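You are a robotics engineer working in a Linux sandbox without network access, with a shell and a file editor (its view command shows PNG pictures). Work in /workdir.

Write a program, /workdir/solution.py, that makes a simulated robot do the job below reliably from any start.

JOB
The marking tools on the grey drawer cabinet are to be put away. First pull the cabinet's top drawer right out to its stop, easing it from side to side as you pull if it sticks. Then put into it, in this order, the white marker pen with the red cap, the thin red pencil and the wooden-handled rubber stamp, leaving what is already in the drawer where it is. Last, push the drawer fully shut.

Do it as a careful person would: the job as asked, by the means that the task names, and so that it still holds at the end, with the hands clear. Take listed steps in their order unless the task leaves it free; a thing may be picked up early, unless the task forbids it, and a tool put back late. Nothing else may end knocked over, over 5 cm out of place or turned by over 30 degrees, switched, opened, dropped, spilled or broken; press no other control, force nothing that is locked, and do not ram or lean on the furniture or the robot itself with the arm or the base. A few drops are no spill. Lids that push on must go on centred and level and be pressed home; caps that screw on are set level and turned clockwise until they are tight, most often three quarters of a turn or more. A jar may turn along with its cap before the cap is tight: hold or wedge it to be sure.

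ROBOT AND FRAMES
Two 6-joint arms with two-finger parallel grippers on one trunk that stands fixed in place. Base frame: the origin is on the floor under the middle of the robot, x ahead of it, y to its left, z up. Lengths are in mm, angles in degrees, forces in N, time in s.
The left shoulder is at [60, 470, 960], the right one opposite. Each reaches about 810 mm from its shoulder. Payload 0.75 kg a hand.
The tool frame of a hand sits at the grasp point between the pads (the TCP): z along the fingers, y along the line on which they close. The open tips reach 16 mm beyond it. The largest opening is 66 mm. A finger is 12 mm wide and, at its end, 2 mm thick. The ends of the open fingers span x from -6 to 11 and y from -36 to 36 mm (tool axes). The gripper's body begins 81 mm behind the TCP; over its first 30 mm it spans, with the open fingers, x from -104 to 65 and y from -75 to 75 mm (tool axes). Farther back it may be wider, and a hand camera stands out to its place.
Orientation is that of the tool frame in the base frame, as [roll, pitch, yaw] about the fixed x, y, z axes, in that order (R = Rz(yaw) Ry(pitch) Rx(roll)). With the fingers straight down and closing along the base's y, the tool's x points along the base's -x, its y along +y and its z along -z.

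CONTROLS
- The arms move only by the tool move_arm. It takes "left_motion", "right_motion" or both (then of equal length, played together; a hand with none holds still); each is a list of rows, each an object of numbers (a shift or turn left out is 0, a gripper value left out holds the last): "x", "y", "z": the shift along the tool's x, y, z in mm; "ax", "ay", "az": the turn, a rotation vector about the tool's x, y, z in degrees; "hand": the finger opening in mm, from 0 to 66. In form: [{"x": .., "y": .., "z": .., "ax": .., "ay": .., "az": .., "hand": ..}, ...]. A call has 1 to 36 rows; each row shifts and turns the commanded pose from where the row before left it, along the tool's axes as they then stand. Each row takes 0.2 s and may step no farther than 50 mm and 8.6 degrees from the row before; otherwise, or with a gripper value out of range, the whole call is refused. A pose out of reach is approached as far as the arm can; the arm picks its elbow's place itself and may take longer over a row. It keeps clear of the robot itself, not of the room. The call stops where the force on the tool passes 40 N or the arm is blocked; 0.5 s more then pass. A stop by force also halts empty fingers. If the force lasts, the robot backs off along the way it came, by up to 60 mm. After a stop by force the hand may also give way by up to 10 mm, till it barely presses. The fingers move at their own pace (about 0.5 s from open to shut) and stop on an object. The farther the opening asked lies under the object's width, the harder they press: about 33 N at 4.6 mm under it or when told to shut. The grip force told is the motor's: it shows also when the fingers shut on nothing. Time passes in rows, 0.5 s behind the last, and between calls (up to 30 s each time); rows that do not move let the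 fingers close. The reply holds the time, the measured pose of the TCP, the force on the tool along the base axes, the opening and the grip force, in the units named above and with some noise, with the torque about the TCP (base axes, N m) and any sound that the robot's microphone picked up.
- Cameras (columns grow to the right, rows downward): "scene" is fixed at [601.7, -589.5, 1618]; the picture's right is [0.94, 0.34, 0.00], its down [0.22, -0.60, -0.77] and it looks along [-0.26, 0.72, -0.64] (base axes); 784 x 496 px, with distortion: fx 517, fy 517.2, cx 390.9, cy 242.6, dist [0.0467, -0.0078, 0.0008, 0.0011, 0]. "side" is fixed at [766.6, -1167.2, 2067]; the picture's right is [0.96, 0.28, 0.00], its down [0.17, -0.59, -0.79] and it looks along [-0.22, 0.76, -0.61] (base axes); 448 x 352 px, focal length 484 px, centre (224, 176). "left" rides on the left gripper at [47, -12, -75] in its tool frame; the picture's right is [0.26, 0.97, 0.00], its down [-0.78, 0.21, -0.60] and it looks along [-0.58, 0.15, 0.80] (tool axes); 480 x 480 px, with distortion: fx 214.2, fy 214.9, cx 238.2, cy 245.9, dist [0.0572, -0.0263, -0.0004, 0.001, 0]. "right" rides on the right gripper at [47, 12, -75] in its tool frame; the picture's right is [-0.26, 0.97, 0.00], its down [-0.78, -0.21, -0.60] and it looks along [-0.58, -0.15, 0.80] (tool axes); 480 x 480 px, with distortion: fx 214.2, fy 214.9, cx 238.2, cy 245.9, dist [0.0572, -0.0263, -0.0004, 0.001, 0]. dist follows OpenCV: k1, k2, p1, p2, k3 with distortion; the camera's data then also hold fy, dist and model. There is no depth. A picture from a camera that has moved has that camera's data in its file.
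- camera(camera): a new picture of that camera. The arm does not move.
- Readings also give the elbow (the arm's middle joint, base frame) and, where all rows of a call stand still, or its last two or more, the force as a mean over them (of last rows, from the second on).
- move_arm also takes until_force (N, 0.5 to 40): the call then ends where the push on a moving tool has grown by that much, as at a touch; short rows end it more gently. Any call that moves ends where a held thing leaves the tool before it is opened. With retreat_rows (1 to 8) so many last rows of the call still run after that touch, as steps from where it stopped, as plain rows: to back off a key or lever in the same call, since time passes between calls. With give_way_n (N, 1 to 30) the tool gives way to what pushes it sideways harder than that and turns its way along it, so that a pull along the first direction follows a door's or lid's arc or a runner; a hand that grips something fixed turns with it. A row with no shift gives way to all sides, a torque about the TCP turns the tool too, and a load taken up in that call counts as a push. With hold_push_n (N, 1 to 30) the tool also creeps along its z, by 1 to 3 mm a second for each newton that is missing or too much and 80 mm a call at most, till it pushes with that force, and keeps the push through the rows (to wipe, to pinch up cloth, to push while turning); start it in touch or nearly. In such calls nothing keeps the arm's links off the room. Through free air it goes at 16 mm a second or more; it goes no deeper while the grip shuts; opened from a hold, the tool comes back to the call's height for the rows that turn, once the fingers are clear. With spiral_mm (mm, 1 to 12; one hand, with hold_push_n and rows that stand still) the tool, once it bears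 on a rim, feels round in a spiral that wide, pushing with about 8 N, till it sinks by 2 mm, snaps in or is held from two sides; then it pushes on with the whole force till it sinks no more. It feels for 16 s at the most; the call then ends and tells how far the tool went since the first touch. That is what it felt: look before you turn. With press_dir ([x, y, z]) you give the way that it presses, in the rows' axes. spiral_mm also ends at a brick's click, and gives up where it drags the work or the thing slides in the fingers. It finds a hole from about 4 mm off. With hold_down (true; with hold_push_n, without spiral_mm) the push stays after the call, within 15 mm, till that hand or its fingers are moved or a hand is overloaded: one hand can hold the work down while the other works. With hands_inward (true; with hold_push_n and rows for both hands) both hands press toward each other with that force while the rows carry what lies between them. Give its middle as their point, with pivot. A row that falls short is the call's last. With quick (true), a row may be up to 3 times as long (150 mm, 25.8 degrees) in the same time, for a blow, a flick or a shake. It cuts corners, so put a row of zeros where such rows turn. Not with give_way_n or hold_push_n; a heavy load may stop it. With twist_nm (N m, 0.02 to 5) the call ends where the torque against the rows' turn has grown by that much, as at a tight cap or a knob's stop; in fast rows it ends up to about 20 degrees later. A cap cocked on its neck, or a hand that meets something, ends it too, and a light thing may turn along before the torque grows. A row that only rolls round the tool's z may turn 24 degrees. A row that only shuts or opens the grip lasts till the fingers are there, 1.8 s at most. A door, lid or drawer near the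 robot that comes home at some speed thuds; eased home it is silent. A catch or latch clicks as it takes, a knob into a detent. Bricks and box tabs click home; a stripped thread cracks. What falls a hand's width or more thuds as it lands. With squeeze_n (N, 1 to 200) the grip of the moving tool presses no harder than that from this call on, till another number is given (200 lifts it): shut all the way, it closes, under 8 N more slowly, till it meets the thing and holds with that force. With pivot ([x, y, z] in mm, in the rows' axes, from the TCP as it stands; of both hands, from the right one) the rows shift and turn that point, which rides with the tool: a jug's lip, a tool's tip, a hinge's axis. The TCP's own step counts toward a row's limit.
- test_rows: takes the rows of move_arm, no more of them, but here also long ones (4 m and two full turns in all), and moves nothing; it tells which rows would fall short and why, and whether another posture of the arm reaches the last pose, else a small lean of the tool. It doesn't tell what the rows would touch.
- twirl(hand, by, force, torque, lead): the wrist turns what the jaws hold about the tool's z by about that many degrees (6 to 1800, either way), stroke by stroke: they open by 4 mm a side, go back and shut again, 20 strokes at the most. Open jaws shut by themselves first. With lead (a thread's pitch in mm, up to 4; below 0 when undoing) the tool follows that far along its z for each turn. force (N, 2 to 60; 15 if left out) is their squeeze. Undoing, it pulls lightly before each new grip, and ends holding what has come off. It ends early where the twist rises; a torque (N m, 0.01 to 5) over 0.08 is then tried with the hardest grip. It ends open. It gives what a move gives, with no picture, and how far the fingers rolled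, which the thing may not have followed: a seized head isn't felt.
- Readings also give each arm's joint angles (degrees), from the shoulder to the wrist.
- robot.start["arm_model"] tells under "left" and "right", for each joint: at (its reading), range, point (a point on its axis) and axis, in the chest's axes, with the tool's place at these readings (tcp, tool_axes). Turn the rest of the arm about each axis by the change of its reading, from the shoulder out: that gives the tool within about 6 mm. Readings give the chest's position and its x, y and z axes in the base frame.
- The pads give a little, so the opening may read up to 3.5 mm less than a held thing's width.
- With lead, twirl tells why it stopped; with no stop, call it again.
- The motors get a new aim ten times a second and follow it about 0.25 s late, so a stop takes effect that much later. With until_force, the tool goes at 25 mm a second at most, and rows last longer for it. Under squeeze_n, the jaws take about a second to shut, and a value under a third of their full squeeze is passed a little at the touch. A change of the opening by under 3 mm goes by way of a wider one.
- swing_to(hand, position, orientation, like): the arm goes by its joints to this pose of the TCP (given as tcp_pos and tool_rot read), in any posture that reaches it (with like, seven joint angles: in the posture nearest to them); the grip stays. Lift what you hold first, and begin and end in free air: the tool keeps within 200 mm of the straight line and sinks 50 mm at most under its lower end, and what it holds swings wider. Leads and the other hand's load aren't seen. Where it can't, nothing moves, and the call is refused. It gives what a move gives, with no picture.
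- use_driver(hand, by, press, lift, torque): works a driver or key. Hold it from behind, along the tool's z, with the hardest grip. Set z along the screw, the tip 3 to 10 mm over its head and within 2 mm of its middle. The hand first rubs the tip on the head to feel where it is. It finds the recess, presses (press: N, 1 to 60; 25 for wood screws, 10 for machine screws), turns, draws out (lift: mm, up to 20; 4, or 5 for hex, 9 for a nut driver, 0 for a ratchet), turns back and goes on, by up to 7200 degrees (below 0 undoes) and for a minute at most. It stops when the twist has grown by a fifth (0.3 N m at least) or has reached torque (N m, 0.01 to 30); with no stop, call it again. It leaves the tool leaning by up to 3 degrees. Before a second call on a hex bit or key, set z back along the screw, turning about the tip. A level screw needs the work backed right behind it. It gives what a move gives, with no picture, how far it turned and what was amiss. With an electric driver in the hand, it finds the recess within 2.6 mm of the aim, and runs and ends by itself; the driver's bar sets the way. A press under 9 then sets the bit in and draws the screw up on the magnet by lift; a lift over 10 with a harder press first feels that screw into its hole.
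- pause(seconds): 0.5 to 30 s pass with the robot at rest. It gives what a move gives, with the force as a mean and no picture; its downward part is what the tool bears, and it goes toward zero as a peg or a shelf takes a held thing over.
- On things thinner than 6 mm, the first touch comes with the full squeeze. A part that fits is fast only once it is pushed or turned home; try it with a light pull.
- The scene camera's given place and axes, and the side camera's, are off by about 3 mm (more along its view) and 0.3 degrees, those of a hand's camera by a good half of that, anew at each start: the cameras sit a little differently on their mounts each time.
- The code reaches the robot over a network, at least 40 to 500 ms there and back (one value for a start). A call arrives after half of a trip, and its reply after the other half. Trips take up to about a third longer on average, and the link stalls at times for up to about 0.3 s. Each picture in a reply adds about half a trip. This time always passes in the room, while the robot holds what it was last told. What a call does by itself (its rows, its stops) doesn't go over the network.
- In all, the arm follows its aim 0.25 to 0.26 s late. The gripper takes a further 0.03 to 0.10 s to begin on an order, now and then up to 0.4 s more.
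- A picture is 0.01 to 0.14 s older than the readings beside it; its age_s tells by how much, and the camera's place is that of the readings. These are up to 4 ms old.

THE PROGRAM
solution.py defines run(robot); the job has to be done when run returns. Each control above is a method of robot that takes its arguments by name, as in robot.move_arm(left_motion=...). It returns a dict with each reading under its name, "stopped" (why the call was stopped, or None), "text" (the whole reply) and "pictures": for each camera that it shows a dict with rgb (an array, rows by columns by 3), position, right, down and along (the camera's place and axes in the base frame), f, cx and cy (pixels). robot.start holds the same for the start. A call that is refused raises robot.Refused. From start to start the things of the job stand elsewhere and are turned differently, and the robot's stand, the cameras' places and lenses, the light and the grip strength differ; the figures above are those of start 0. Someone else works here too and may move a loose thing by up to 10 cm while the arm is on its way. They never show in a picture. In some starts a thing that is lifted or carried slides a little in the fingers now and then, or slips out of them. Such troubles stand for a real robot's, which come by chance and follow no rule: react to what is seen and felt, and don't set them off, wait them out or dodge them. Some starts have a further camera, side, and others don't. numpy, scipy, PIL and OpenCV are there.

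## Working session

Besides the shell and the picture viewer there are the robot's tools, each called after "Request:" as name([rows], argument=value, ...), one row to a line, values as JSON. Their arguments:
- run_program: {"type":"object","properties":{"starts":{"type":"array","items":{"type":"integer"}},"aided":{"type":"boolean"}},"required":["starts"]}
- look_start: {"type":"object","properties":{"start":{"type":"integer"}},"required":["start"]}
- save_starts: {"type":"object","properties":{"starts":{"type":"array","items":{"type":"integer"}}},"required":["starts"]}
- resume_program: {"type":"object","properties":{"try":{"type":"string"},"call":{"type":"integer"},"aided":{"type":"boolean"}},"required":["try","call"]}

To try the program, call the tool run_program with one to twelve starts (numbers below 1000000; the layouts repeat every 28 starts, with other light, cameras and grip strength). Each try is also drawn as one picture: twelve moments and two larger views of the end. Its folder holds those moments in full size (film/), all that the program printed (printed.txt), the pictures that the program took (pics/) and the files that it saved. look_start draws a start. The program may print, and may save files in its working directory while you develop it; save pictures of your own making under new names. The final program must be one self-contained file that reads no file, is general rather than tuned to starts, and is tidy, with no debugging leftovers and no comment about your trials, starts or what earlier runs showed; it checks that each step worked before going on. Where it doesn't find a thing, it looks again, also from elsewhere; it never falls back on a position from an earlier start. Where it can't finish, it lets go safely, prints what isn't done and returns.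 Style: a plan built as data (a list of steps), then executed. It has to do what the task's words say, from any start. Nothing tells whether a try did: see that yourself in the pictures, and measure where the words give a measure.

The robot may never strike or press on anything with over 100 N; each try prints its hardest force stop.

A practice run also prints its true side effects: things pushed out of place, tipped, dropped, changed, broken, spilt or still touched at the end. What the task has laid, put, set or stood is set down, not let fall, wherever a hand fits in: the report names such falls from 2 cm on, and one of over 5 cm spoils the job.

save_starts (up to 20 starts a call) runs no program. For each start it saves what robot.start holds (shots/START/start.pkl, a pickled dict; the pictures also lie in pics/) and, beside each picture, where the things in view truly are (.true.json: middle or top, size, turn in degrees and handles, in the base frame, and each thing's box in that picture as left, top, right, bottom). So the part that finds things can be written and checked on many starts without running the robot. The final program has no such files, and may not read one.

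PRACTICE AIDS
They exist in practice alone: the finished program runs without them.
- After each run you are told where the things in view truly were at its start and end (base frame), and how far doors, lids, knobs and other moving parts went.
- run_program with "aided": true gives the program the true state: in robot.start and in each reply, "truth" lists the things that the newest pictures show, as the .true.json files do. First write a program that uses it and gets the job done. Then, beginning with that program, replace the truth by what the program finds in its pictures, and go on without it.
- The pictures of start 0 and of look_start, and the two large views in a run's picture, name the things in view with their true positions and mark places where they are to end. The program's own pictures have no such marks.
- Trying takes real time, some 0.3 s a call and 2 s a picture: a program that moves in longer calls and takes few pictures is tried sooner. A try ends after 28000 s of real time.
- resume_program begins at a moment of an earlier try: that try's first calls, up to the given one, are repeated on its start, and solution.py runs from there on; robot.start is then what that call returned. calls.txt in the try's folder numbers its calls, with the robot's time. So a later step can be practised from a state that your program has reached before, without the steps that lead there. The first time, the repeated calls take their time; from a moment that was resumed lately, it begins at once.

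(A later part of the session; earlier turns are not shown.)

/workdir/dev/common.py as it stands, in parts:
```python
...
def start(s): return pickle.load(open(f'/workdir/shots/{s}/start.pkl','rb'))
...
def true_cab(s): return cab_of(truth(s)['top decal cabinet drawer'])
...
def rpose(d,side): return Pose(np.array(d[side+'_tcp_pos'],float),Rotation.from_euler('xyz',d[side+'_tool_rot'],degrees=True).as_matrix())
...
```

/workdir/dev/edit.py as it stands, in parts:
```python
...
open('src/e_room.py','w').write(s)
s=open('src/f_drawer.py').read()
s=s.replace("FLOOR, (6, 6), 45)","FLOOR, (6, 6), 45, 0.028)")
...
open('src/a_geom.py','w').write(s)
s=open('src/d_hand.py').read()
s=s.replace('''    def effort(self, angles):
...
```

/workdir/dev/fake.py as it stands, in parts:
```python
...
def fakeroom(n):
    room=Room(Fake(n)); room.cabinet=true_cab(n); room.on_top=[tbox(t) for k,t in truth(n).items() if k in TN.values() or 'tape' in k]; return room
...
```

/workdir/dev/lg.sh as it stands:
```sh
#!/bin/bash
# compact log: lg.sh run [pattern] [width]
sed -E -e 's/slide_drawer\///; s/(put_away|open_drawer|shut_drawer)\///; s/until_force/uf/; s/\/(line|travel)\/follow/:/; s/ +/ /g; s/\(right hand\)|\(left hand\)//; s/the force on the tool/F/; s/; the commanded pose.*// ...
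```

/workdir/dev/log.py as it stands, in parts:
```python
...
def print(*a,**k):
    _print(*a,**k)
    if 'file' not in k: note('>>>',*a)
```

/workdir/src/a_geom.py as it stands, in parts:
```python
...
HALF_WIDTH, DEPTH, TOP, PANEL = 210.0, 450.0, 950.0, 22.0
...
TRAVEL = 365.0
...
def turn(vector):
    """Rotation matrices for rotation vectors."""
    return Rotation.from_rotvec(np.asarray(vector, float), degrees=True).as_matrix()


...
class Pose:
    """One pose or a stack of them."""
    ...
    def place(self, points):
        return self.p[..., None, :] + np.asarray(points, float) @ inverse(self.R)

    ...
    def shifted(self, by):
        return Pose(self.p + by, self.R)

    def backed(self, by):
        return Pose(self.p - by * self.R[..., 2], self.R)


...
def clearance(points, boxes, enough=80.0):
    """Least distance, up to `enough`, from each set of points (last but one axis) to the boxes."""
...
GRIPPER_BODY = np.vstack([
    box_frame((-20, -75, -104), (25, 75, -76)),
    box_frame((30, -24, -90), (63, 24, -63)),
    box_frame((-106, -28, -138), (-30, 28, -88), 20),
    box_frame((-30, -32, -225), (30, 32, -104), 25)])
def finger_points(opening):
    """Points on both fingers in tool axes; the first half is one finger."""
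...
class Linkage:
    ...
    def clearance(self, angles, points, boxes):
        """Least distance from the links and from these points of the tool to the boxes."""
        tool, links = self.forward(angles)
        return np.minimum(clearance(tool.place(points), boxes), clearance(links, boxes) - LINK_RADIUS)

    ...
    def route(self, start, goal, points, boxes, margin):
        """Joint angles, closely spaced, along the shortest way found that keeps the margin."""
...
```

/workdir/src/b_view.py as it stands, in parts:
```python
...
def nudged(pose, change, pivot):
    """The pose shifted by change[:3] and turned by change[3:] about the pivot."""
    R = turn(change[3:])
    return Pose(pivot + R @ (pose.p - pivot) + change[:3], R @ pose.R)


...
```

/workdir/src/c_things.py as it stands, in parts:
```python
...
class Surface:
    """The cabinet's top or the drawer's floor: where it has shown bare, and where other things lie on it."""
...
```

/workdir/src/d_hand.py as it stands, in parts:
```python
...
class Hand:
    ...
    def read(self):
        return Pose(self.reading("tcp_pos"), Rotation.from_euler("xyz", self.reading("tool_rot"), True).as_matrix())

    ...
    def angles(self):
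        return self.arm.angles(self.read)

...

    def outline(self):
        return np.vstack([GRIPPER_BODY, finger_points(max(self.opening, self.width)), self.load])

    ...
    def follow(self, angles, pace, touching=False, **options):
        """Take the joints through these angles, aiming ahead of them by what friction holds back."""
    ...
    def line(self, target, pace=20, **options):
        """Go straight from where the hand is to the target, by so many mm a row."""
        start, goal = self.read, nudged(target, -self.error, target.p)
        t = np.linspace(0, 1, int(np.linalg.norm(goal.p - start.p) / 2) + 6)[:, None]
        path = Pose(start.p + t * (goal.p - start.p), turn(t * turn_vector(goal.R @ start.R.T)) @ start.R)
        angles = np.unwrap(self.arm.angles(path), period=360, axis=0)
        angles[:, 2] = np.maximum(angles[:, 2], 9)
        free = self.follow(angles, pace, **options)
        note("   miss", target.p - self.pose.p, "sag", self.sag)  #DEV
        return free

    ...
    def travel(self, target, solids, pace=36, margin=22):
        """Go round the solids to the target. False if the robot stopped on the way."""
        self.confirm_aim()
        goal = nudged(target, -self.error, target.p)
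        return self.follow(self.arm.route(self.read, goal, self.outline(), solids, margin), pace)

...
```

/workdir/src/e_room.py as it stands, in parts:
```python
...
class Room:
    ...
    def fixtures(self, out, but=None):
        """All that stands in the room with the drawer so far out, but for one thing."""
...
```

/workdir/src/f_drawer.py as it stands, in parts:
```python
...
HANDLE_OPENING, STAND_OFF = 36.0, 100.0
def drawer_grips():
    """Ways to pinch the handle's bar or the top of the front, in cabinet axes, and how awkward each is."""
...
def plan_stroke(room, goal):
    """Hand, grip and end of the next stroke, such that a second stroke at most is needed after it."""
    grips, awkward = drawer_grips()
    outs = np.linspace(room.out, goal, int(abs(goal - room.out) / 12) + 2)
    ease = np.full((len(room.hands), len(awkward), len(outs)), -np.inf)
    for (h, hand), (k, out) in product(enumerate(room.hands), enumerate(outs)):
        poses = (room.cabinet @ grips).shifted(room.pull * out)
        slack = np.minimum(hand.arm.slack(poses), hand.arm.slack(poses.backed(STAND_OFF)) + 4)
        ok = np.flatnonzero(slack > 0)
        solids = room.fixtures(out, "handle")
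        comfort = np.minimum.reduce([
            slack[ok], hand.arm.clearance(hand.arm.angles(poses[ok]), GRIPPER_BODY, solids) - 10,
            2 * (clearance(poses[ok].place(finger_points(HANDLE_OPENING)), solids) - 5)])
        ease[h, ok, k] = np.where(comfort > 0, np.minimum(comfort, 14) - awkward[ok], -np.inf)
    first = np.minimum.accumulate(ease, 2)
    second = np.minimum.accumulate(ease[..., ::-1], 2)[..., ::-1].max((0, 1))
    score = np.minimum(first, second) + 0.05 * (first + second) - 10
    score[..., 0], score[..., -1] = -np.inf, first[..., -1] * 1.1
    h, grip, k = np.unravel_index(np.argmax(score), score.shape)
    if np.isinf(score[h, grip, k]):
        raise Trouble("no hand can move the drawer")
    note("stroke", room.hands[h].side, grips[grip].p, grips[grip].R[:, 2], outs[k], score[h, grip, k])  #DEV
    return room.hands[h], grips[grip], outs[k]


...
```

Request:
run_program(starts=[2,9,17,25], aided=true)

```text
start 2: the program ran to its end; ended at 280 s after 133 calls; force stops 1, the hardest at 40 N; side effects: none; picture: runs/013_start2/film.png
truly, at the start (base frame, mm): top decal cabinet drawer middle [500.0, 317.0, 855.0], slid to 0.0 (shut 0.0, open 365.0); marker pen middle [446.0, 325.0, 959.0], turned -120.0 degrees; pencil middle [354.0, 265.0, 954.0], turned 86.0 degrees; rubber stamp middle [311.0, 240.0, 988.0], turned 81.0 degrees; measuring jug middle [310.0, -760.0, 952.0], turned -130.0 degrees; kettle lid middle [525.0, -777.0, 1095.0], turned to -0.0 degrees (shut 0.0, open 82.0); tape dispenser middle [596.0, 500.0, 986.0], turned -90.0 degrees; kettle switch middle [416.0, -792.0, 918.0], turned to 0.0 degrees (shut 0.0, open 14.0); second decal cabinet drawer middle [500.0, 317.0, 742.0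], slid to 0.0 (shut 0.0, open 365.0); kettle middle [515.0, -803.0, 994.0], turned -110.0 degrees
truly, at the end (base frame, mm): top decal cabinet drawer middle [500.0, 317.0, 855.0], slid to -0.0 (shut 0.0, open 365.0); marker pen middle [480.0, 405.0, 837.0], turned 165.0 degrees; pencil middle [547.0, 487.0, 832.0], turned -164.0 degrees; rubber stamp middle [397.0, 495.0, 867.0], turned 74.0 degrees; measuring jug middle [310.0, -760.0, 952.0], turned -130.0 degrees; tape dispenser middle [596.0, 500.0, 986.0], turned -90.0 degrees; kettle lid middle [525.0, -777.0, 1095.0], turned to -0.0 degrees (shut 0.0, open 82.0); large rubber squeegee middle [424.0, 328.0, 831.0], turned -70.0 degrees; kettle switch middle [416.0, -792.0, 918.0], turned to 0.0 degrees (shut 0.0, open 14.0); kettle middle [515.0, -803.0, 994.0], turned -110.0 degrees
truly, parts that move: top decal cabinet drawer slides from 0 (shut) to 365 (open) mm: 0 at the start, 0 to 365 on the way, -0 at the end; kettle lid turns from 0 (shut) to 82 (open) degrees: -0 at the start, -0 to -0 on the way, -0 at the end; kettle switch turns from 0 (shut) to 14 (open) degrees: 0 at the start, 0 to 0 on the way, 0 at the end; second decal cabinet drawer slides from 0 (shut) to 365 (open) mm: 0 at the start, 0 to 0 on the way, 0 at the end; third decal cabinet drawer slides from 0 (shut) to 365 (open) mm: 0 at the start, 0 to 0 on the way, 0 at the end; fourth decal cabinet drawer slides from 0 (shut) to 365 (open) mm: 0 at the start, 0 to 0 on the way, 0 at the end
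done: find the cabinet and the tools
done: pull the top drawer out to its stop
done: put the marker pen into the drawer
done: put the pencil into the drawer
done: put the rubber stamp into the drawer
done: push the drawer shut

start 9: the program ran to its end; ended at 178 s after 74 calls; force stops 1, the hardest at 40 N; side effects: none; picture: runs/013_start9/film.png
truly, at the start (base frame, mm): top decal cabinet drawer middle [600.0, 317.0, 855.0], slid to 0.0 (shut 0.0, open 365.0); marker pen middle [551.0, 283.0, 959.0], turned 90.0 degrees; pencil middle [444.0, 331.0, 954.0], turned 38.0 degrees; rubber stamp middle [443.0, 232.0, 988.0], turned -34.0 degrees
truly, at the end (base frame, mm): top decal cabinet drawer middle [600.0, 286.0, 855.0], slid to 31.4 (shut 0.0, open 365.0); marker pen middle [551.0, 283.0, 959.0], turned 90.0 degrees; pencil middle [444.0, 331.0, 954.0], turned 38.0 degrees; rubber stamp middle [443.0, 232.0, 988.0], turned -34.0 degrees; measuring jug middle [410.0, -760.0, 952.0], turned -130.0 degrees; wad of backing paper middle [121.0, -722.0, 898.0], turned -90.0 degrees
truly, parts that move: top decal cabinet drawer slides from 0 (shut) to 365 (open) mm: 0 at the start, 0 to 31.4 on the way, 31.4 at the end; second decal cabinet drawer slides from 0 (shut) to 365 (open) mm: 0 at the start, 0 to 0 on the way, 0 at the end; third decal cabinet drawer slides from 0 (shut) to 365 (open) mm: 0 at the start, 0 to 0 on the way, 0 at the end; fourth decal cabinet drawer slides from 0 (shut) to 365 (open) mm: 0 at the start, 0 to 0 on the way, 0 at the end
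done: find the cabinet and the tools
drawer: the hand met something on its way to the handle
drawer: the hand met something on its way to the handle
drawer: the hand met something on its way to the handle
drawer: the hand met something on its way to the handle
stopped: the drawer didn't get to its stop
not done: pull the top drawer out to its stop; put the marker pen into the drawer; put the pencil into the drawer; put the rubber stamp into the drawer; push the drawer shut

start 17: the program ran to its end; ended at 328 s after 155 calls; force stops 1, the hardest at 40 N; side effects: none; picture: runs/013_start17/film.png
truly, at the start (base frame, mm): top decal cabinet drawer middle [341.0, 861.0, 855.0], slid to 0.0 (shut 0.0, open 365.0); marker pen middle [373.0, 882.0, 959.0], turned 146.0 degrees; pencil middle [124.0, 932.0, 954.0], turned -158.0 degrees; rubber stamp middle [272.0, 793.0, 988.0], turned -105.0 degrees
truly, at the end (base frame, mm): top decal cabinet drawer middle [341.0, 861.0, 855.0], slid to 0.0 (shut 0.0, open 365.0); marker pen middle [333.0, 867.0, 837.0], turned -29.0 degrees; pencil middle [251.0, 953.0, 832.0], turned 75.0 degrees; rubber stamp middle [177.0, 865.0, 867.0], turned -1.0 degrees
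truly, parts that move: top decal cabinet drawer slides from 0 (shut) to 365 (open) mm: 0 at the start, 0 to 365 on the way, 0 at the end; second decal cabinet drawer slides from 0 (shut) to 365 (open) mm: 0 at the start, 0 to 0 on the way, 0 at the end; third decal cabinet drawer slides from 0 (shut) to 365 (open) mm: 0 at the start, 0 to 0 on the way, 0 at the end; fourth decal cabinet drawer slides from 0 (shut) to 365 (open) mm: 0 at the start, 0 to 0 on the way, 0 at the end
done: find the cabinet and the tools
done: pull the top drawer out to its stop
done: put the marker pen into the drawer
done: put the pencil into the drawer
done: put the rubber stamp into the drawer
done: push the drawer shut

start 25: the program ran to its end; ended at 335 s after 135 calls; force stops 1, the hardest at 40 N; side effects: none; picture: runs/013_start25/film.png
truly, at the start (base frame, mm): top decal cabinet drawer middle [500.0, 317.0, 855.0], slid to 0.0 (shut 0.0, open 365.0); marker pen middle [556.0, 299.0, 959.0], turned 84.0 degrees; pencil middle [391.0, 542.0, 954.0], turned -136.0 degrees; rubber stamp middle [312.0, 221.0, 988.0], turned 127.0 degrees; measuring jug middle [310.0, -760.0, 952.0], turned -130.0 degrees; kettle lid middle [525.0, -777.0, 1095.0], turned to -0.0 degrees (shut 0.0, open 82.0); kettle middle [515.0, -803.0, 994.0], turned -110.0 degrees
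truly, at the end (base frame, mm): top decal cabinet drawer middle [500.0, 317.0, 855.0], slid to -0.0 (shut 0.0, open 365.0); marker pen middle [417.0, 413.0, 837.0], turned -179.0 degrees; pencil middle [471.0, 458.0, 832.0], turned -179.0 degrees; rubber stamp middle [395.0, 510.0, 867.0], turned -150.0 degrees; measuring jug middle [310.0, -760.0, 952.0], turned -130.0 degrees; large rubber squeegee middle [424.0, 328.0, 831.0], turned -70.0 degrees; tape dispenser middle [630.0, 529.0, 986.0], turned -90.0 degrees; kettle switch middle [416.0, -792.0, 918.0], turned to 0.0 degrees (shut 0.0, open 14.0); kettle middle [515.0, -803.0, 994.0], turned -110.0 degrees; wad of backing paper middle [21.0, -722.0, 898.0], turned -90.0 degrees
truly, parts that move: top decal cabinet drawer slides from 0 (shut) to 365 (open) mm: 0 at the start, 0 to 365 on the way, -0 at the end; kettle lid turns from 0 (shut) to 82 (open) degrees: -0 at the start, -0 to -0 on the way, -0 at the end; second decal cabinet drawer slides from 0 (shut) to 365 (open) mm: 0 at the start, 0 to 0 on the way, 0 at the end; third decal cabinet drawer slides from 0 (shut) to 365 (open) mm: 0 at the start, 0 to 0 on the way, 0 at the end; fourth decal cabinet drawer slides from 0 (shut) to 365 (open) mm: 0 at the start, 0 to 0 on the way, 0 at the end; kettle switch turns from 0 (shut) to 14 (open) degrees: 0 at the start, 0 to 0 on the way, 0 at the end
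done: find the cabinet and the tools
done: pull the top drawer out to its stop
done: put the marker pen into the drawer
done: put the pencil into the drawer
done: put the rubber stamp into the drawer
done: push the drawer shut
```

```bash
cd /workdir; dev/lg.sh 013_start9 . 230 | grep -v -E 'found|scan' | head -60
```

```text
cabinet [600.6 181.9 0.] 124.18
>>> done: find the cabinet and the tools
stroke left [-28.3 -37.8 873.7] [0.8 0.5 -0.1] 35.32 -7.03
 30.9 r park/go/travel n0 [288. -40.2 1113.4] lag [-0.6 -1.1 5.5] F [-8.1 -14.3 -7.2] w 66.0 dr 0.0
 34.7 r go: n14 [291.3 -468.7 1154.5] lag [-4.6 -1.3 6.9] F [11.5 1.7 9.6] w 66.0 dr 0.0
 35.8 l take_handle/go/travel n0 [293.5 198.9 1119.2] lag [-0.3 0.4 0.9] F [0.3 0.4 4.1] w 66.0 dr 0.0
 40.0 l go: n15 [486.9 93.6 872.5] lag [0.5 -4.7 8.4] F [-9.9 19.2 5.7] w 36.0 dr 0.0
 look3 l err [0. 0. 0. 0. 0. 0.] chg [-1.1 -9.9 8. 2.3 -1.9 -1.5 0.] sd [5.2 1.8 1.1 0.2 0.3 0.5 4.] 125 0.49 0.0
 42.5 l settle: n4 [534.4 122.5 869.6] lag [3.4 -3.1 27.8] F [12.5 -19.9 -10.2] w 36.0 dr 0.0 miss [0.1 -2.3 10.1]
 43.5 l settle: n1 [533.3 120.2 878.2] lag [2.2 -6.5 31.1] F [0. 2.1 -6.7] w 36.0 dr 0.0 miss [1.2 -0. 1.5]
 look4 l err [-1.1 -9.9 8. 2.3 -1.9 -1.5] chg [0.4 -2.3 1.4 -0.1 0.7 -1.2 0.] sd [2.4 0.9 0.8 0.2 0.3 0.3 4.] 106 0.49 0.0
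 45.8 l settle: n3 [551.6 130.5 879.7] lag [4.3 -2.3 9.2] F [-13.4 16.6 7.3] w 36.0 dr 0.0 miss [-0.4 0.4 -2.7]
 47.4 l take_handle: n4 [572.1 143.4 875.3] lag [4.4 -1.3 8.6] F [-14.5 17.4 5.9] w 36.0 dr 0.0 miss [-0. 0.9 -1.6]
 48.9 l take_handle/set_opening n2 [573.2 142.8 879.7] lag [3.3 -0.7 4.2] F [-16.1 15.1 8.4] w 11.2 dr 0.8
 51.1 l stroke/haul n7 [574.2 112.7 879.2] lag [1. -8.1 17.9] F [-20.5 27.6 4.1] w 11.2 dr 29.6 out 30.09 5.68
 52.3 l stroke/haul n3 [574.3 110.8 879.3] lag [1.5 -14.2 17.7] F [-20.5 29.1 3.4] w 11.2 dr 31.3 left hand out of reach, approached as far as the arm can: row 2 (row 2: joint 2 at its end (1 is at the shoulder); short by 4.0 mm a
 53.8 l leave_handle n2 [574.3 110.5 879.4] lag [1.6 -2.1 17.7] F [-1. 2.4 0.4] w 11.2 dr 31.4 stopped in row 2 : F passed its limit at 40 N 
 55.2 l leave_handle/set_opening n2 [574.3 110.5 879.4] lag [0. 0. 0.] F [-2.6 3.1 0.1] w 36.0 dr 31.4
 57.4 l leave_handle: n7 [550.3 92.2 893.3] lag [-1.3 -1.7 14.9] F [19.3 -25.8 -10.] w 36.0 dr 31.4 miss [-0.5 1.5 -9.6]
 59.3 l leave_handle: n5 [508.6 63.1 905.9] lag [-0.7 -0.8 -3.3] F [-12.8 22.8 4.3] w 36.0 dr 31.4 miss [0.8 1.1 -6.]
 look5 l err [-0.6 -12.1 9.3 2.2 -1.3 -2.7] chg [-0.3 -2.1 -3. 0.1 -0.1 -0. -4.] sd [3. 0.9 0.5 0.2 0.2 0.3 0.8] 148 0.63 0.61
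stroke right [-38.9 -32.7 874.] [0.5 0.8 -0.] 365.0 2.58
 67.6 l park/go/travel n0 [506.7 61.8 893.3] lag [0.9 -1. 5.8] F [-3.6 5.7 3.9] w 36.0 dr 31.4
 76.7 l go: n22 [287.6 468.6 1159.9] lag [-3.5 1.3 4.8] F [10.2 -1.5 8.3] w 36.0 dr 31.4
 84.8 r go: n35 [505.3 38.2 857.3] lag [1.9 3.5 15.8] F [-10.1 -12.4 7.7] w 36.0 dr 31.4
 look6 r err [0. 0. 0. 0. 0. 0.] chg [2.5 -6.4 3.4 -1.2 -2.7 -0.8 -0.1] sd [1.9 1. 0.8 0.2 0.2 0.4 1.1] 138 0.82 0.7
 87.5 r settle: n4 [536.5 82.4 868.3] lag [0.5 4.9 17.4] F [-14.3 -15.4 7.9] w 36.0 dr 31.4 miss [0.2 1.5 5.7]
 88.9 r settle: n2 [536.6 84.7 872.5] lag [1.4 5.4 45.] F [-2.5 -3.2 -3.8] w 36.0 dr 31.4 miss [0.1 -0.8 1.5]
 look7 r err [2.5 -6.4 3.4 -1.2 -2.7 -0.8] chg [1.9 -1. 0.6 0.1 -0. 0.2 1.5] sd [1.3 0.5 0.4 0.2 0.1 0.3 0.5] 168 0.92 0.92
 91.4 r settle: n3 [547.8 98.8 872.6] lag [0.3 4. 18.6] F [-16.5 -19.4 8.3] w 36.0 dr 31.4 miss [-0.1 0.3 1.4]
 93.1 r take_handle: n4 [557.1 112.9 874.6] lag [4.5 10.6 18.3] F [-17.7 -22.4 8.5] w 36.0 dr 31.4 right hand out of reach, approached as far as the arm can: row 4 (row 4: joint 2 at its end (1 is at the shoulder); short by 8.0 mm
>>> drawer: the hand met something on its way to the handle
 94.3 r leave_handle n2 [557.4 115.2 879.1] lag [2.2 -0.6 24.2] F [-6.6 -8.8 -2.3] w 36.0 dr 31.4
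 95.5 r leave_handle/set_opening n2 [557.6 115.5 880.] lag [2. -0.9 23.3] F [-5.7 -7.8 -1.3] w 36.0 dr 31.4
 97.7 r leave_handle: n6 [542.9 91.6 884.] lag [2.5 -2. 33.4] F [18. 20.8 -11.7] w 36.0 dr 31.4 miss [-1.6 -1.3 -4.1]
 99.4 r leave_handle: n4 [516.3 50.2 888.2] lag [2.3 -2.9 28.3] F [13.5 14.8 -11.8] w 36.0 dr 31.4 miss [-0.4 -0.7 -4.3]
 look8 r err [4.3 -7.1 3.8 -1.1 -2.6 -0.5] chg [-0.6 -0. 0.7 -0.3 -0.1 -0. -1.6] sd [1.2 0.7 0.6 0.2 0.1 0.3 0.9] 168 0.87 0.78
stroke right [-38.9 -32.7 874.] [0.5 0.8 -0.] 365.0 2.57
 106.9 r take_handle/go/travel n0 [514.9 46.7 887.2] lag [2.9 0.7 29.9] F [10.6 11.1 -6.9] w 36.0 dr 31.4
 108.0 r go: n1 [504.1 34.3 868.8] lag [3.3 0.6 17.3] F [5.9 7.6 -2.4] w 36.0 dr 31.4
 look9 r err [3.5 -7. 4.4 -1.3 -2.7 -0.6] chg [-0.3 -0.1 -0.7 0. -0. -0. -0.1] sd [1.2 0.7 0.7 0.2 0.1 0.3 1.] 149 0.84 0.75
 110.5 r settle: n4 [535.2 85.6 879.6] lag [1.7 3.1 10.3] F [-13.3 -16.2 8.1] w 36.0 dr 31.4 miss [1.5 -1.5 -5.6]
 111.5 r settle: n1 [537.2 84.7 875.9] lag [4.7 -0.4 12.1] F [-13.5 -14.5 7.5] w 36.0 dr 31.4 miss [-0.5 -0.6 -1.9]
 look10 r err [3.2 -7.1 3.7 -1.3 -2.7 -0.6] chg [1.7 -0.4 -0. 0.1 -0.1 0.1 1.8] sd [1.4 0.6 0.3 0.2 0.1 0.3 0.5] 166 0.93 0.92
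 113.7 r settle: n2 [546.5 100. 873.7] lag [1.9 2.1 11.3] F [-15.6 -18.2 7.5] w 36.0 dr 31.4 miss [1.1 -0.9 0.3]
 115.3 r take_handle: n4 [558. 112.9 873.9] lag [4.6 9. 11.7] F [-16.3 -22.1 10.1] w 36.0 dr 31.4 right hand out of reach, approached as far as the arm can: row 4 (row 4: joint 2 at its end (1 is at the shoulder); short by 8.0 mm 
>>> drawer: the hand met something on its way to the handle
 116.5 r leave_handle n2 [558.3 113.7 876.6] lag [3.4 -0.6 18.8] F [-9.1 -10.3 0.1] w 36.0 dr 31.4
 117.8 r leave_handle/set_opening n2 [558.6 113.9 877.5] lag [3.1 -0.8 17.9] F [-7.7 -9.4 0.1] w 36.0 dr 31.4
 119.8 r leave_handle: n6 [543.8 88.2 876.] lag [4.2 -1.4 31.8] F [18.1 19.3 -12.5] w 36.0 dr 31.4 miss [-1.6 0.6 1.4]
 121.4 r leave_handle: n4 [517.1 46.2 877.8] lag [4.1 -1.9 27.5] F [13.7 14.4 -11.5] w 36.0 dr 31.4 miss [-0.5 0. -2.]
 look11 r err [4.7 -7.1 3.5 -1.1 -2.6 -0.5] chg [-0.9 -0.2 0.5 -0.2 -0.1 -0.1 -1.4] sd [1.2 0.7 0.6 0.2 0.1 0.3 0.9] 153 0.83 0.72
stroke right [-38.9 -32.7 874.] [0.5 0.8 -0.] 365.0 2.59
 129.2 r take_handle/go/travel n0 [516.7 44.5 881.4] lag [3.4 -0.2 24.3] F [7.9 8.8 -4.3] w 36.0 dr 31.4
 130.3 r go: n1 [506. 35. 864.9] lag [0.8 4.4 36.7] F [13.5 13. -12.7] w 36.0 dr 31.4
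 look12 r err [3.6 -7.1 3.9 -1.3 -2.7 -0.6] chg [-0.4 0.1 -0.3 0. -0. 0. -0.1] sd [1.3 0.8 0.7 0.2 0.1 0.3 1.] 142 0.82 0.72
 133.0 r settle: n4 [534.3 83.3 880.7] lag [2.8 5.1 10.6] F [-14.3 -15.2 7.7] w 36.0 dr 31.4 miss [2.4 0.5 -6.7]
 134.1 r settle: n1 [538.7 83.1 875.9] lag [4.4 1.9 10.7] F [-13.3 -15.4 7.9] w 36.0 dr 31.4 miss [-2. 0.7 -1.9]
 look13 r err [3.2 -7. 3.6 -1.2 -2.7 -0.6] chg [1.5 -0.8 0.2 0.1 -0.1 0. 1.6] sd [1.3 0.5 0.3 0.2 0.1 0.3 0.5] 166 0.91 0.94
 136.3 r settle: n2 [546.2 99.9 875.1] lag [1.7 4.2 10.5] F [-15.6 -18.4 6.9] w 36.0 dr 31.4 miss [1.4 -0.9 -1.1]
```

```bash
cd /workdir; grep -o "out of reach.*" runs/013_start9/log.txt | head -3; grep -c "out of reach" runs/013_start*/log.txt; sed -n 1,3p runs/013_start9/calls.txt | cut -c1-300; cat dev/common.py dev/fake.py dev/t14.py; python - <<'EOF'
import pickle
s=pickle.load(open('/workdir/shots/9/start.pkl','rb'))
m=s['arm_model']['right']
for k in m: print(k,m[k])
print(s['chest position'])
EOF
```

```text
out of reach, approached as far as the arm can: row 2 (row 2: joint 2 at its end (1 is at the shoulder); short by 4.0 mm and 0.0 degrees)
out of reach, approached as far as the arm can: row 4 (row 4: joint 2 at its end (1 is at the shoulder); short by 8.0 mm and 0.0 degrees)
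out of reach, approached as far as the arm can: row 4 (row 4: joint 2 at its end (1 is at the shoulder); short by 8.0 mm and 0.0 degrees)
runs/013_start17/log.txt:0
runs/013_start2/log.txt:0
runs/013_start25/log.txt:0
runs/013_start9/log.txt:5
1 30.9 s swing_to
2 34.7 s move_arm
3 35.8 s swing_to
import sys,glob,json,pickle,time
exec(''.join(open(f).read() for f in sorted(glob.glob('/workdir/src/[a-y]_*.py'))))
np.set_printoptions(precision=1,suppress=True,linewidth=200)
def start(s): return pickle.load(open(f'/workdir/shots/{s}/start.pkl','rb'))
def truth(s):
    return {t['name']:t for f in glob.glob(f'/workdir/shots/{s}/pics/*.true.json') for t in json.load(open(f))['things']}
def cab_of(t):
    o=unit(t['axis']); H=np.array(t['handles'][0])
    return Pose(np.array([H[0],H[1],0])-(41.5+t['now'])*o,np.column_stack([np.cross(-o,UP),-o,UP]))
def true_cab(s): return cab_of(truth(s)['top decal cabinet drawer'])
def gam(im,g=.7): return (255*(im/255.)**g).astype(np.uint8)
def draw(v,sc=1,g=.75):
    im=gam(cv2.resize(v.rgb,None,fx=sc,fy=sc),g)
    cs,_=cv2.findContours(cv2.resize(v.seen,None,fx=sc,fy=sc),cv2.RETR_LIST,cv2.CHAIN_APPROX_NONE); cv2.drawContours(im,cs,-1,(0,0,255),1)
    for p,g in zip(*getattr(v,'debug',([],[]))):
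        cv2.circle(im,tuple(int(x) for x in np.rint((np.clip(p,-999,9999)+.5)*sc-.5)),1,(0,255,0) if g else (255,0,255),-1)
    return im
def grid(ims,n,name='dev/a.png'):
    h=max(i.shape[0] for i in ims); w=max(i.shape[1] for i in ims)
    ims=[np.pad(i,((0,h-i.shape[0]),(0,w-i.shape[1]),(0,0))) for i in ims]
    while len(ims)%n: ims.append(ims[0]*0)
    cv2.imwrite('/workdir/'+name,np.vstack([np.hstack(ims[i:i+n]) for i in range(0,len(ims),n)])[...,::-1])
def rpose(d,side): return Pose(np.array(d[side+'_tcp_pos'],float),Rotation.from_euler('xyz',d[side+'_tool_rot'],degrees=True).as_matrix())
_d=start(0); LK={s:Linkage(_d['arm_model'][s],np.array([0,0,960.])) for s in ('left','right')}
def mkview(d,c):
    v=View(d['pictures'][c])
    if c in LK:
        P=rpose(d,c); v.pivot=P.p
        for f in np.split(P.place(finger_points(d[c+'_gripper_width'])),2): v.cover(f,5)
        v.seen[-20:]=0
    else:
        cube=np.array(list(product((-1,1),repeat=3)))*26
        for s in LK:
            P=rpose(d,s); links=LK[s].forward(LK[s].angles(P))[1]
            for a,b in ((LK[s].shoulder,links[5]),(links[5],links[-1])): v.cover(np.vstack([a+cube,b+cube]))
            v.cover(P.place(np.vstack([GRIPPER_BODY,finger_points(66)])))
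    return v
TN={'marker':'marker pen','pencil':'pencil','stamp':'rubber stamp'}
def topgrey(v,C):
    P=C.place([(x,y,950) for x in range(-190,191,20) for y in range(15,440,20)]); uv=v.project(P); uv=uv[v.sample(v.seen,uv)>0]
    f=colour_features(v.rgb); return np.array([np.median(v.sample(f[...,k],uv)) for k in range(3)])

def loadlog(run):
    out=[]
    for e in pickle.load(open(f'/workdir/runs/{run}/log.pkl','rb')):
        v=View.__new__(View); v.__dict__.update(e['view']); v.pose=Pose(*e['pose']); v.grey=np.log(v.rgb.astype(np.float32).mean(2)+12)
        v.tag=e['tag']; v.truth=e['truth']; v.out=e['out']; v.cab=e['cab'] and Pose(*e['cab']); out.append(v)
    return out
exec(open('/workdir/dev/common.py').read())
def note(*a):
    if VERB: print(*[round(float(x),2) if isinstance(x,(float,np.floating)) else x for x in a])
VERB=True
def note_move(*a): pass
def note_look(*a): pass
def note_cabinet(*a): pass
class Fake:
    def __init__(s,n):
        s.start=start(n); s.P={k:rpose(s.start,k) for k in LK}; s.d=dict(s.start); s.rows=0; s.trace=[]
    def move_arm(s,left_motion=None,right_motion=None,**k):
        side='left' if left_motion else 'right'
        for r in left_motion or right_motion:
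            p=np.array([r['x'],r['y'],r['z']]); a=np.array([r['ax'],r['ay'],r['az']])
            assert np.linalg.norm(p)<=50 and np.linalg.norm(a)<=8.6,(p,a)
            s.P[side]=s.P[side]@Pose(p,turn(a)); s.rows+=1; s.trace.append(s.P[side].p)
        s.d=dict(s.d); s.d[side+'_tcp_pos']=s.P[side].p; s.d[side+'_tool_rot']=Rotation.from_matrix(s.P[side].R).as_euler('xyz',True); s.d[side+'_gripper_width']=max(r['hand'],8)
        return s.d
STICTION=STICTION*0+1e-6
Hand.look=lambda s,*a,**k:(None,None)
def tbox(t,m=5): h=np.array(t['size'])/2+m; return Box(-h,h,Pose(np.array(t['centre']),turn(UP*t['yaw'])))
def fakeroom(n):
    room=Room(Fake(n)); room.cabinet=true_cab(n); room.on_top=[tbox(t) for k,t in truth(n).items() if k in TN.values() or 'tape' in k]; return room
def note_found(*a): pass
def note_scan(*a): pass
Fake.Refused=RuntimeError
Fake.swing_to=lambda s,**k:s.d
def toolroom(n,rng=None):
    room=Room(Fake(n)); C=room.cabinet=true_cab(n); T=truth(n); room.out=TRAVEL
    room.top=Surface(C,(-HALF_WIDTH,0),(HALF_WIDTH,DEPTH),TOP,(30,12),80,.014); room.top.boxes=[tbox(t,8) for k,t in T.items() if 'tape' in k]
    f=room.floor=Surface(C,(-INSIDE_HALF,-350),(INSIDE_HALF,0),FLOOR,(6,6),45,.028)
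    M=list(pickle.load(open('/workdir/dev/clutter.pkl','rb')).values())[1:]; f.clutter=M[n%len(M)].copy(); f.box_clutter()
    for k,tn in TN.items():
        t=T[tn]; sh=SHAPES[k][0]; room.tools[k]=Sighting(sh,Pose(np.array([*t['centre'][:2],TOP+sh.height]),turn(UP*t['yaw'])),1,1)
    return room
exec(open('/workdir/dev/fake.py').read())
_note=note
def note(*a):
    if a[0]=='stroke': _note(*a)
for n in map(int,sys.argv[1:]):
    room=fakeroom(n); t=time.time(); print(n)
    try:
        slide_drawer(room,TRAVEL); room.out=TRAVEL
        for h in room.hands: room.park(h)
        slide_drawer(room,0)
    except Trouble as e: print('TROUBLE',e)
    print(room.robot.rows,time.time()-t)
at [62.05, 40.07, 0.0, 16.03, 0.04, 124.59, 61.93]
range [[-175.0, 175.0], [-104.0, 70.0], [0.0, 0.0], [2.0, 178.0], [-175.0, 175.0], [-105.0, 126.0], [-175.0, 175.0]]
point [[60.0, -470.0, -48.1], [60.0, -470.0, 0.0], [60.0, -470.0, 0.0], [171.9, -259.1, 191.2], [249.7, -112.5, 302.8], [288.6, -39.2, 358.6], [288.0, -40.3, 253.8]]
axis [[0.0, 0.0, 1.0], [-0.8833, 0.4687, 0.0], [0.0, 0.0, 0.0], [-0.8833, 0.4687, 0.0], [0.389, 0.7332, 0.5578], [-0.8835, 0.4684, 0.0006], [-0.0061, -0.0103, -0.9999]]
slides [False, False, False, False, False, False, False]
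tcp [287.4, -41.3, 158.8]
tool_axes [[-1.0, -0.0016, 0.0054], [-0.0017, 0.9999, -0.0103], [-0.0053, -0.0103, -0.9999]]
[0.1, 0.1, 960.1]
```

```bash
cd /workdir; cat > dev/t17.py <<'EOF'
exec(open('/workdir/dev/fake.py').read())
room=fakeroom(9)
room.top=Surface(room.cabinet,(-HALF_WIDTH,0),(HALF_WIDTH,DEPTH),TOP,(30,12),80,.014)
for out in (0,31):
    room.out=out
    h,g,e=plan_stroke(room,TRAVEL)
    for o in (out,e):
        P=(room.cabinet@g).shifted(room.pull*o); print(h.side,o,P.p,h.arm.angles(P),h.arm.angles(P.backed(100)))
for n in (0,9):
  s=start(n)
  for side in LK: print(np.array(s[side+'_joint angles']),LK[side].angles(rpose(s,side)))
EOF
python dev/t17.py; grep -n "JOINT_LOW =" dev/src_bak1/*.py dev/*.py
```

```text
stroke left [-34.2 -41.5 874.7] [ 0.8  0.5 -0.1] 35.32 -6.53
left 0 [565.8 146.  874.7] [-51.8  17.8  48.2 -85.9  81.8 -36.3] [-62.2  19.4  48.7 -80.8  90.8 -36.2]
left 35.32258064516129 [565.8 110.6 874.7] [-54.   10.5  32.9 -84.   84.4 -28.4] [-63.8  11.1  31.4 -80.4  93.7 -27.6]
stroke right [-38.9 -32.7 874. ] [ 0.5  0.8 -0. ] 365.0 2.74
right 31 [561.1 123.8 874. ] [  47.3    6.3   29.7 -156.6   25.3  111.4] [  45.3   25.7   72.5 -164.    47.9  100.9]
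right 365.0 [ 561.1 -210.2  874. ] [  13.2   34.5   94.2 -131.9   68.8  112. ] [   1.3   39.7  109.6 -122.5   78.8  106.9]
[ 38.2  -1.5   0.   80.2   0.  101.9  38.1] [-38.3  80.2  69.   -0.  101.9 -38.1]
[ 61.7  33.4   0.   28.7   0.  118.7  61.6] [ 61.7  45.4  17.5  -0.  118.7  61.7]
[ 49.2   1.1   0.   77.2   0.  102.2  49.2] [-49.3  77.7  65.9  -0.  102.2 -49.3]
[ 62.   40.1   0.   16.    0.  124.6  61.9] [ 62.1  38.7   4.8   0.  124.6  62. ]
dev/src_bak1/a_geom.py:161:JOINT_LOW = np.array([-160.0, 0, 25, -165, 14, -165])
```

```bash
cd /workdir; sed -i 's/^JOINT_LOW = np.array(\[-160.0, 0, 25/JOINT_LOW = np.array([-160.0, 9, 25/' src/a_geom.py; cat > dev/t17.py <<'EOF'
exec(open('/workdir/dev/fake.py').read())
print([(n,true_cab(n).p[:2].round().tolist()) for n in range(28)])
for n in map(int,sys.argv[1:]):
  room=fakeroom(n); print(n)
  room.top=Surface(room.cabinet,(-HALF_WIDTH,0),(HALF_WIDTH,DEPTH),TOP,(30,12),80,.014); room.top.boxes=[]
  grips,awk=drawer_grips()
  for out in (0,12,24,36,48,60,72,90,120,160,200,260,320,365):
    s=f'{out:4d}'
    for hand in room.hands:
        poses = (room.cabinet @ grips).shifted(room.pull * out)
        slack = np.minimum(hand.arm.slack(poses), hand.arm.slack(poses.backed(STAND_OFF)) + 4)
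        solids = room.fixtures(out, "handle")
        c=np.minimum.reduce([slack, hand.arm.clearance(hand.arm.angles(poses), GRIPPER_BODY, solids) - 10, 2 * (clearance(poses.place(finger_points(HANDLE_OPENING)), solids) - 5)])
        for m in (awk<7,awk>=7):
            k=np.flatnonzero(m)[np.argmax(c[m])]; s+=f' | {c[k]:5.1f} x{grips.p[k,0]:4.0f} z{grips.R[k,:,2].round(1)}'
    print(s)
EOF
python dev/t17.py 9
```

```text
[(0, [500.0, 188.0]), (1, [500.0, 188.0]), (2, [500.0, 188.0]), (3, [500.0, 188.0]), (4, [450.0, 188.0]), (5, [500.0, 188.0]), (6, [550.0, 188.0]), (7, [500.0, 188.0]), (8, [500.0, 188.0]), (9, [600.0, 188.0]), (10, [500.0, 188.0]), (11, [550.0, 188.0]), (12, [450.0, 188.0]), (13, [450.0, 188.0]), (14, [500.0, 188.0]), (15, [500.0, 188.0]), (16, [500.0, 188.0]), (17, [433.0, 769.0]), (18, [450.0, 188.0]), (19, [450.0, 188.0]), (20, [450.0, 188.0]), (21, [500.0, 188.0]), (22, [500.0, 188.0]), (23, [500.0, 188.0]), (24, [500.0, 188.0]), (25, [500.0, 188.0]), (26, [500.0, 188.0]), (27, [500.0, 188.0])]
9
   0 |  10.6 x -21 z[ 0.7  0.5 -0.5] | -24.0 x-140 z[ 0. -0. -1.] |  -9.0 x -43 z[ 0.7  0.7 -0.2] | -25.0 x-140 z[ 0. -0. -1.]
  12 |  10.2 x -21 z[ 0.7  0.4 -0.6] | -24.0 x-140 z[ 0. -0. -1.] |  -2.8 x -43 z[ 0.5  0.8 -0.2] | -25.0 x-140 z[ 0. -0. -1.]
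  24 |   9.5 x  -4 z[ 0.8  0.4 -0.5] | -24.0 x-140 z[ 0. -0. -1.] |   0.5 x -34 z[ 0.7  0.7 -0.2] | -25.0 x-140 z[ 0. -0. -1.]
  36 |   7.0 x -21 z[ 0.7  0.3 -0.7] | -22.0 x-140 z[ 0. -0. -1.] |   3.0 x -44 z[ 0.8  0.6 -0.2] | -25.0 x-140 z[ 0. -0. -1.]
  48 |   5.6 x -21 z[ 0.7  0.3 -0.7] |  -4.0 x-140 z[ 0. -0. -1.] |   5.7 x -44 z[ 0.8  0.6 -0.2] | -25.0 x-140 z[-0.5  0.  -0.9]
  60 |   1.5 x -22 z[ 0.8  0.3 -0.5] |  10.4 x-140 z[ 0. -0. -1.] |   8.1 x -44 z[ 0.8  0.6 -0.2] | -25.0 x-140 z[-0.5  0.  -0.9]
  72 |   1.5 x -22 z[ 0.8  0.3 -0.5] |  11.0 x-140 z[ 0.3 -0.  -1. ] |  10.2 x -44 z[ 0.8  0.6 -0.2] | -25.0 x-140 z[-0.5  0.  -0.9]
  90 |  -3.8 x -22 z[ 0.8  0.3 -0.6] |  11.0 x-140 z[ 0.3 -0.  -1. ] |  12.9 x -43 z[ 0.5  0.8 -0.2] | -25.0 x-140 z[-0.5  0.  -0.9]
 120 |  -9.1 x -22 z[ 0.9  0.2 -0.4] |  11.0 x-140 z[ 0.3 -0.  -1. ] |  16.6 x -43 z[ 0.5  0.8 -0.2] | -25.0 x-140 z[-0.5  0.  -0.9]
 160 | -12.4 x -38 z[ 1. -0. -0.] |  11.0 x-140 z[ 0.5 -0.  -0.9] |  19.7 x -43 z[ 0.5  0.8 -0.2] | -15.0 x-140 z[ 0.5 -0.  -0.9]
 200 | -12.4 x -38 z[ 1. -0. -0.] |  10.1 x-140 z[ 0.5 -0.  -0.9] |  23.2 x -42 z[ 0.4  0.9 -0.3] |  11.0 x-140 z[ 0.5 -0.  -0.9]
 260 | -24.4 x -44 z[ 0.8 -0.4 -0.5] | -25.0 x-140 z[-0.5  0.  -0.9] |  27.5 x -43 z[ 0.5  0.8 -0.2] |  11.0 x-140 z[ 0.3 -0.  -1. ]
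 320 | -25.0 x -41 z[-0.6  0.5 -0.6] | -25.0 x-140 z[-0.5  0.  -0.9] |  30.9 x -32 z[ 0.4  0.8 -0.3] |  11.0 x-140 z[ 0.3 -0.  -1. ]
 365 | -25.0 x -41 z[-0.6  0.5 -0.6] | -25.0 x-140 z[-0.5  0.  -0.9] |  32.0 x -21 z[ 0.6  0.8 -0.3] |  11.0 x-140 z[ 0. -0. -1.]
```

```bash
cd /workdir; python - <<'EOF'
def sub(f,a,b):
    s=open(f).read(); assert s.count(a)==1,(f,a,s.count(a)); open(f,'w').write(s.replace(a,b))
sub('src/f_drawer.py','slack = np.minimum(hand.arm.slack(poses), hand.arm.slack(poses.backed(STAND_OFF)) + 4)','slack = np.minimum(hand.slack(poses), hand.slack(poses.backed(STAND_OFF)) + 2)')
sub('src/f_drawer.py','''        ease[h, ok, k] = np.where(comfort > 0, np.minimum(comfort, 14) - awkward[ok], -np.inf)''','''        ease[h, ok, k] = np.where(comfort > 0, 7 * np.log1p(np.clip(comfort, 0, 14)) - awkward[ok], -np.inf)''')
sub('src/d_hand.py','''    def outline(self):
        return np.vstack([GRIPPER_BODY''','''    def as_read(self, poses):
        """What the readings would be at these true poses."""
        return Pose(poses.p - self.error[:3], turn(-self.error[3:]) @ poses.R)

    def slack(self, poses):
        return self.arm.slack(self.as_read(poses))

    def outline(self):
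        return np.vstack([GRIPPER_BODY''')
sub('src/d_hand.py','start, goal = self.read, nudged(target, -self.error, target.p)','start, goal = self.read, self.as_read(target)')
sub('src/d_hand.py','''        goal = nudged(target, -self.error, target.p)
        return self.follow(self.arm.route(self.read, goal, self.outline(), solids, margin), pace)''','''        return self.follow(self.arm.route(self.read, self.as_read(target), self.outline(), solids, margin), pace)''')
EOF
cat > dev/t17.py <<'EOF'
exec(open('/workdir/dev/fake.py').read())
VERB=False
for n in map(int,sys.argv[1:]):
  room=fakeroom(n); print(n)
  room.top=Surface(room.cabinet,(-HALF_WIDTH,0),(HALF_WIDTH,DEPTH),TOP,(30,12),80,.014); room.top.boxes=[]
  for goal in (TRAVEL,0):
    while room.out!=goal:
        h,g,e=plan_stroke(room,goal)
        P=[(room.cabinet@g).shifted(room.pull*o) for o in (room.out,e)]
        print('  ',h.side,round(room.out),round(e),g.p,g.R[:,2],[round(float(h.arm.slack(p)),1) for p in P],[h.arm.angles(p).round() for p in P]); room.out=e
EOF
python dev/t17.py 9 6 0 4 17
```

```text
9
   left 0 35 [-43.8 -37.1 875.6] [ 0.8  0.6 -0.3] [13.2, 5.9] [array([-51.,  22.,  49., -74.,  79., -32.]), array([-54.,  15.,  34., -72.,  84., -25.])]
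   right 35 365 [-42.7 -38.5 874.9] [ 0.5  0.8 -0.2] [2.8, 31.4] [array([  47.,   13.,   37., -143.,   17.,  124.]), array([  13.,   40.,   96., -125.,   57.,  118.])]
   right 365 35 [-42.7 -38.5 874.9] [ 0.5  0.8 -0.2] [31.4, 2.8] [array([  13.,   40.,   96., -125.,   57.,  118.]), array([  47.,   13.,   37., -143.,   17.,  124.])]
   left 35 0 [-43.8 -37.1 875.6] [ 0.8  0.6 -0.3] [5.9, 13.2] [array([-54.,  15.,  34., -72.,  84., -25.]), array([-51.,  22.,  49., -74.,  79., -32.])]
6
   right 0 365 [-32.2 -43.2 874.9] [ 0.4  0.9 -0.2] [3.9, 33.7] [array([  50.,   13.,   36., -134.,   19.,  130.]), array([  11.,   43.,  102., -119.,   63.,  115.])]
   right 365 0 [-32.2 -43.2 874.9] [ 0.4  0.9 -0.2] [33.7, 3.9] [array([  11.,   43.,  102., -119.,   63.,  115.]), array([  50.,   13.,   36., -134.,   19.,  130.])]
0
   right 0 365 [-39.2 -32.5 873.7] [ 0.4  0.9 -0.2] [9.6, 37.3] [array([  54.,   19.,   49., -145.,   24.,  122.]), array([  14.,   46.,  112., -120.,   67.,  113.])]
   right 365 0 [-39.2 -32.5 873.7] [ 0.4  0.9 -0.2] [37.3, 9.6] [array([  14.,   46.,  112., -120.,   67.,  113.]), array([  54.,   19.,   49., -145.,   24.,  122.])]
4
   right 0 365 [-29.4 -36.9 873.7] [ 0.3  0.9 -0.2] [13.8, 32.9] [array([  55.,   23.,   57., -141.,   30.,  122.]), array([  12.,   48.,  117., -114.,   70.,  110.])]
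   right 365 0 [-29.4 -36.9 873.7] [ 0.3  0.9 -0.2] [32.9, 13.8] [array([  12.,   48.,  117., -114.,   70.,  110.]), array([  55.,   23.,   57., -141.,   30.,  122.])]
17
   left 0 71 [  0.7 -39.7 873.4] [ 0.3  0.9 -0.3] [24.3, 17.2] [array([ 12.,  33.,  73., -68.,  87., 132.]), array([  5.,  26.,  58., -64.,  95., 137.])]
   left 71 365 [-70.    7.5 921. ] [ 0.5 -0.  -0.9] [16.4, 33.7] [array([ 24.,  76., 109., -20.,  30., 144.]), array([ -8.,  44.,  59., -28.,  59., 116.])]
   left 365 71 [-70.    7.5 921. ] [ 0.5 -0.  -0.9] [33.7, 16.4] [array([ -8.,  44.,  59., -28.,  59., 116.]), array([ 24.,  76., 109., -20.,  30., 144.])]
   left 71 0 [  0.7 -39.7 873.4] [ 0.3  0.9 -0.3] [17.2, 24.3] [array([  5.,  26.,  58., -64.,  95., 137.]), array([ 12.,  33.,  73., -68.,  87., 132.])]
```

```bash
cd /workdir; cat > dev/br.sh <<'EOF'
#!/bin/bash
# brief: br.sh RUN...
for r in "$@"; do echo "== $r"; python3 - /workdir/runs/$r/log.txt <<'PY'
import sys,re
L=open(sys.argv[1]).read().split('\n'); out=[]; looks=0; t='0'
sq=lambda s:re.sub(r'\[ ','[',re.sub(r' \]',']',re.sub(r' +',' ',s.strip())))
for l in L:
    s=sq(l)
    m=re.match(r'([\d.]+) ([lr]) (\S+) n(\d+)',s)
    if m: t=m[1]
    if s.startswith('look'): looks+=1
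    if s.startswith('>>>') and 'done:' not in s: out.append('\n'+t+' '+s)
    elif s.startswith('>>>'): out.append(f' |{t}s L{looks}\n')
    elif s.startswith('stroke'): out.append(' stroke '+s.split()[1][0]+' '+s.split()[-2])
    elif s.startswith('grasp'): out.append(re.sub(r'(\d+)\.\d+ ',r'\1 ',s))
    elif s.startswith('place'): out.append(' '+s.split(']')[0]+']')
    elif s.startswith('touch'): out.append(' T'+s.split()[-1][:-1])
    elif m:
        if 'pick_up/set_opening' in s or 'take_handle/set_opening' in s: out.append(' w'+re.search(r' w ([\d.]+)',s)[1])
        x=re.search(r' dr \S+ (.+)',s)
        if x and x[1] not in('heard: click',): out.append(f' <{t} {m[3].split("/")[0]} '+x[1].replace('the force on the tool passed its limit at','F')[:110]+'>')
print(''.join(out).rstrip())
PY
done
EOF
chmod +x dev/br.sh; dev/br.sh 013_start2 013_start17 013_start25
```

```text
== 013_start2
 |0s L0
 stroke r 365.0 w8.2 |92.6s L4
grasp marker [4 0. 7.9] [0 0 -0.9] gap 25 slack 32 awk 2 56.48 T4.4 w15.8 place [-24. -154. 837.] T4.2 |138.6s L9
grasp pencil [-22 0. 12.9] [-0. -0 -0.9] gap 16 slack 39 awk 3 46.01 T1.2 w6.1 place [36. -74. 832.] T5.2 |181.2s L14
grasp stamp [0. 0. -3.] [-0 0 -1.] gap 33 slack 12 awk 0 59.17 w24.8 place [-104. -54. 890.] T-1.1 |215.7s L19
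 stroke r 0.0 w7.8 <265.9 slide_drawer stopped in row 2 (right hand): F 40 N (the readings are from after the stop); the commanded pose is now the me> |271.0s L22
== 013_start17
 |0s L0
 stroke l 70.65 w8.4 stroke l 365.0 w20.0 <97.8 slide_drawer stopped in row 2 (left hand): F 40 N (the readings are from after the stop); the commanded pose is now the mea> |112.8s L7
grasp marker [-4. 1 10.8] [-0 0 -0.9] gap 23 slack 17 awk 4 54.81 T2. w15.4 place [-4. -224. 837.] T-0.3 |162.8s L12
grasp pencil [0. 0. 12.] [0. 0. -1.] gap 18 slack 26 awk 0 57.81 T1.1 w6.1 place [6. -104. 832.] T0.3 |208.6s L17
grasp stamp [0. 0. -3.] [0. 0. -1.] gap 36 slack 25 awk 0 60.23 w24.6 place [-114. -114. 890.] T-2.6 |247.9s L22
 stroke l 82.42 w19.7 stroke l 0.0 w8.1 |321.4s L28
== 013_start25
 |0s L0
 stroke r 365.0 w8.8 |105.3s L4
grasp marker [1 1 10.6] [0 -0 -1.] gap 34 slack 21 awk 4 51.42 T0.9 w15.4 place [-84. -144. 837.] T-0.7 |164.0s L9
grasp pencil [-2 -0. 12.8] [0 0 -1.] gap 18 slack 44 awk 0 51.9 T4.2 w6.1 place [-44. -94. 832.] T4.3 |214.5s L14
grasp stamp [0. 0. -3.] [0. 0. -1.] gap 36 slack 26 awk 0 53.46 w24.8 place [-104. -44. 890.] T-2.7 |259.7s L19
 stroke r 0.0 w7.9 <317.8 slide_drawer stopped in row 2 (right hand): F 40 N (the readings are from after the stop); the commanded pose is now the me> |324.4s L22
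```

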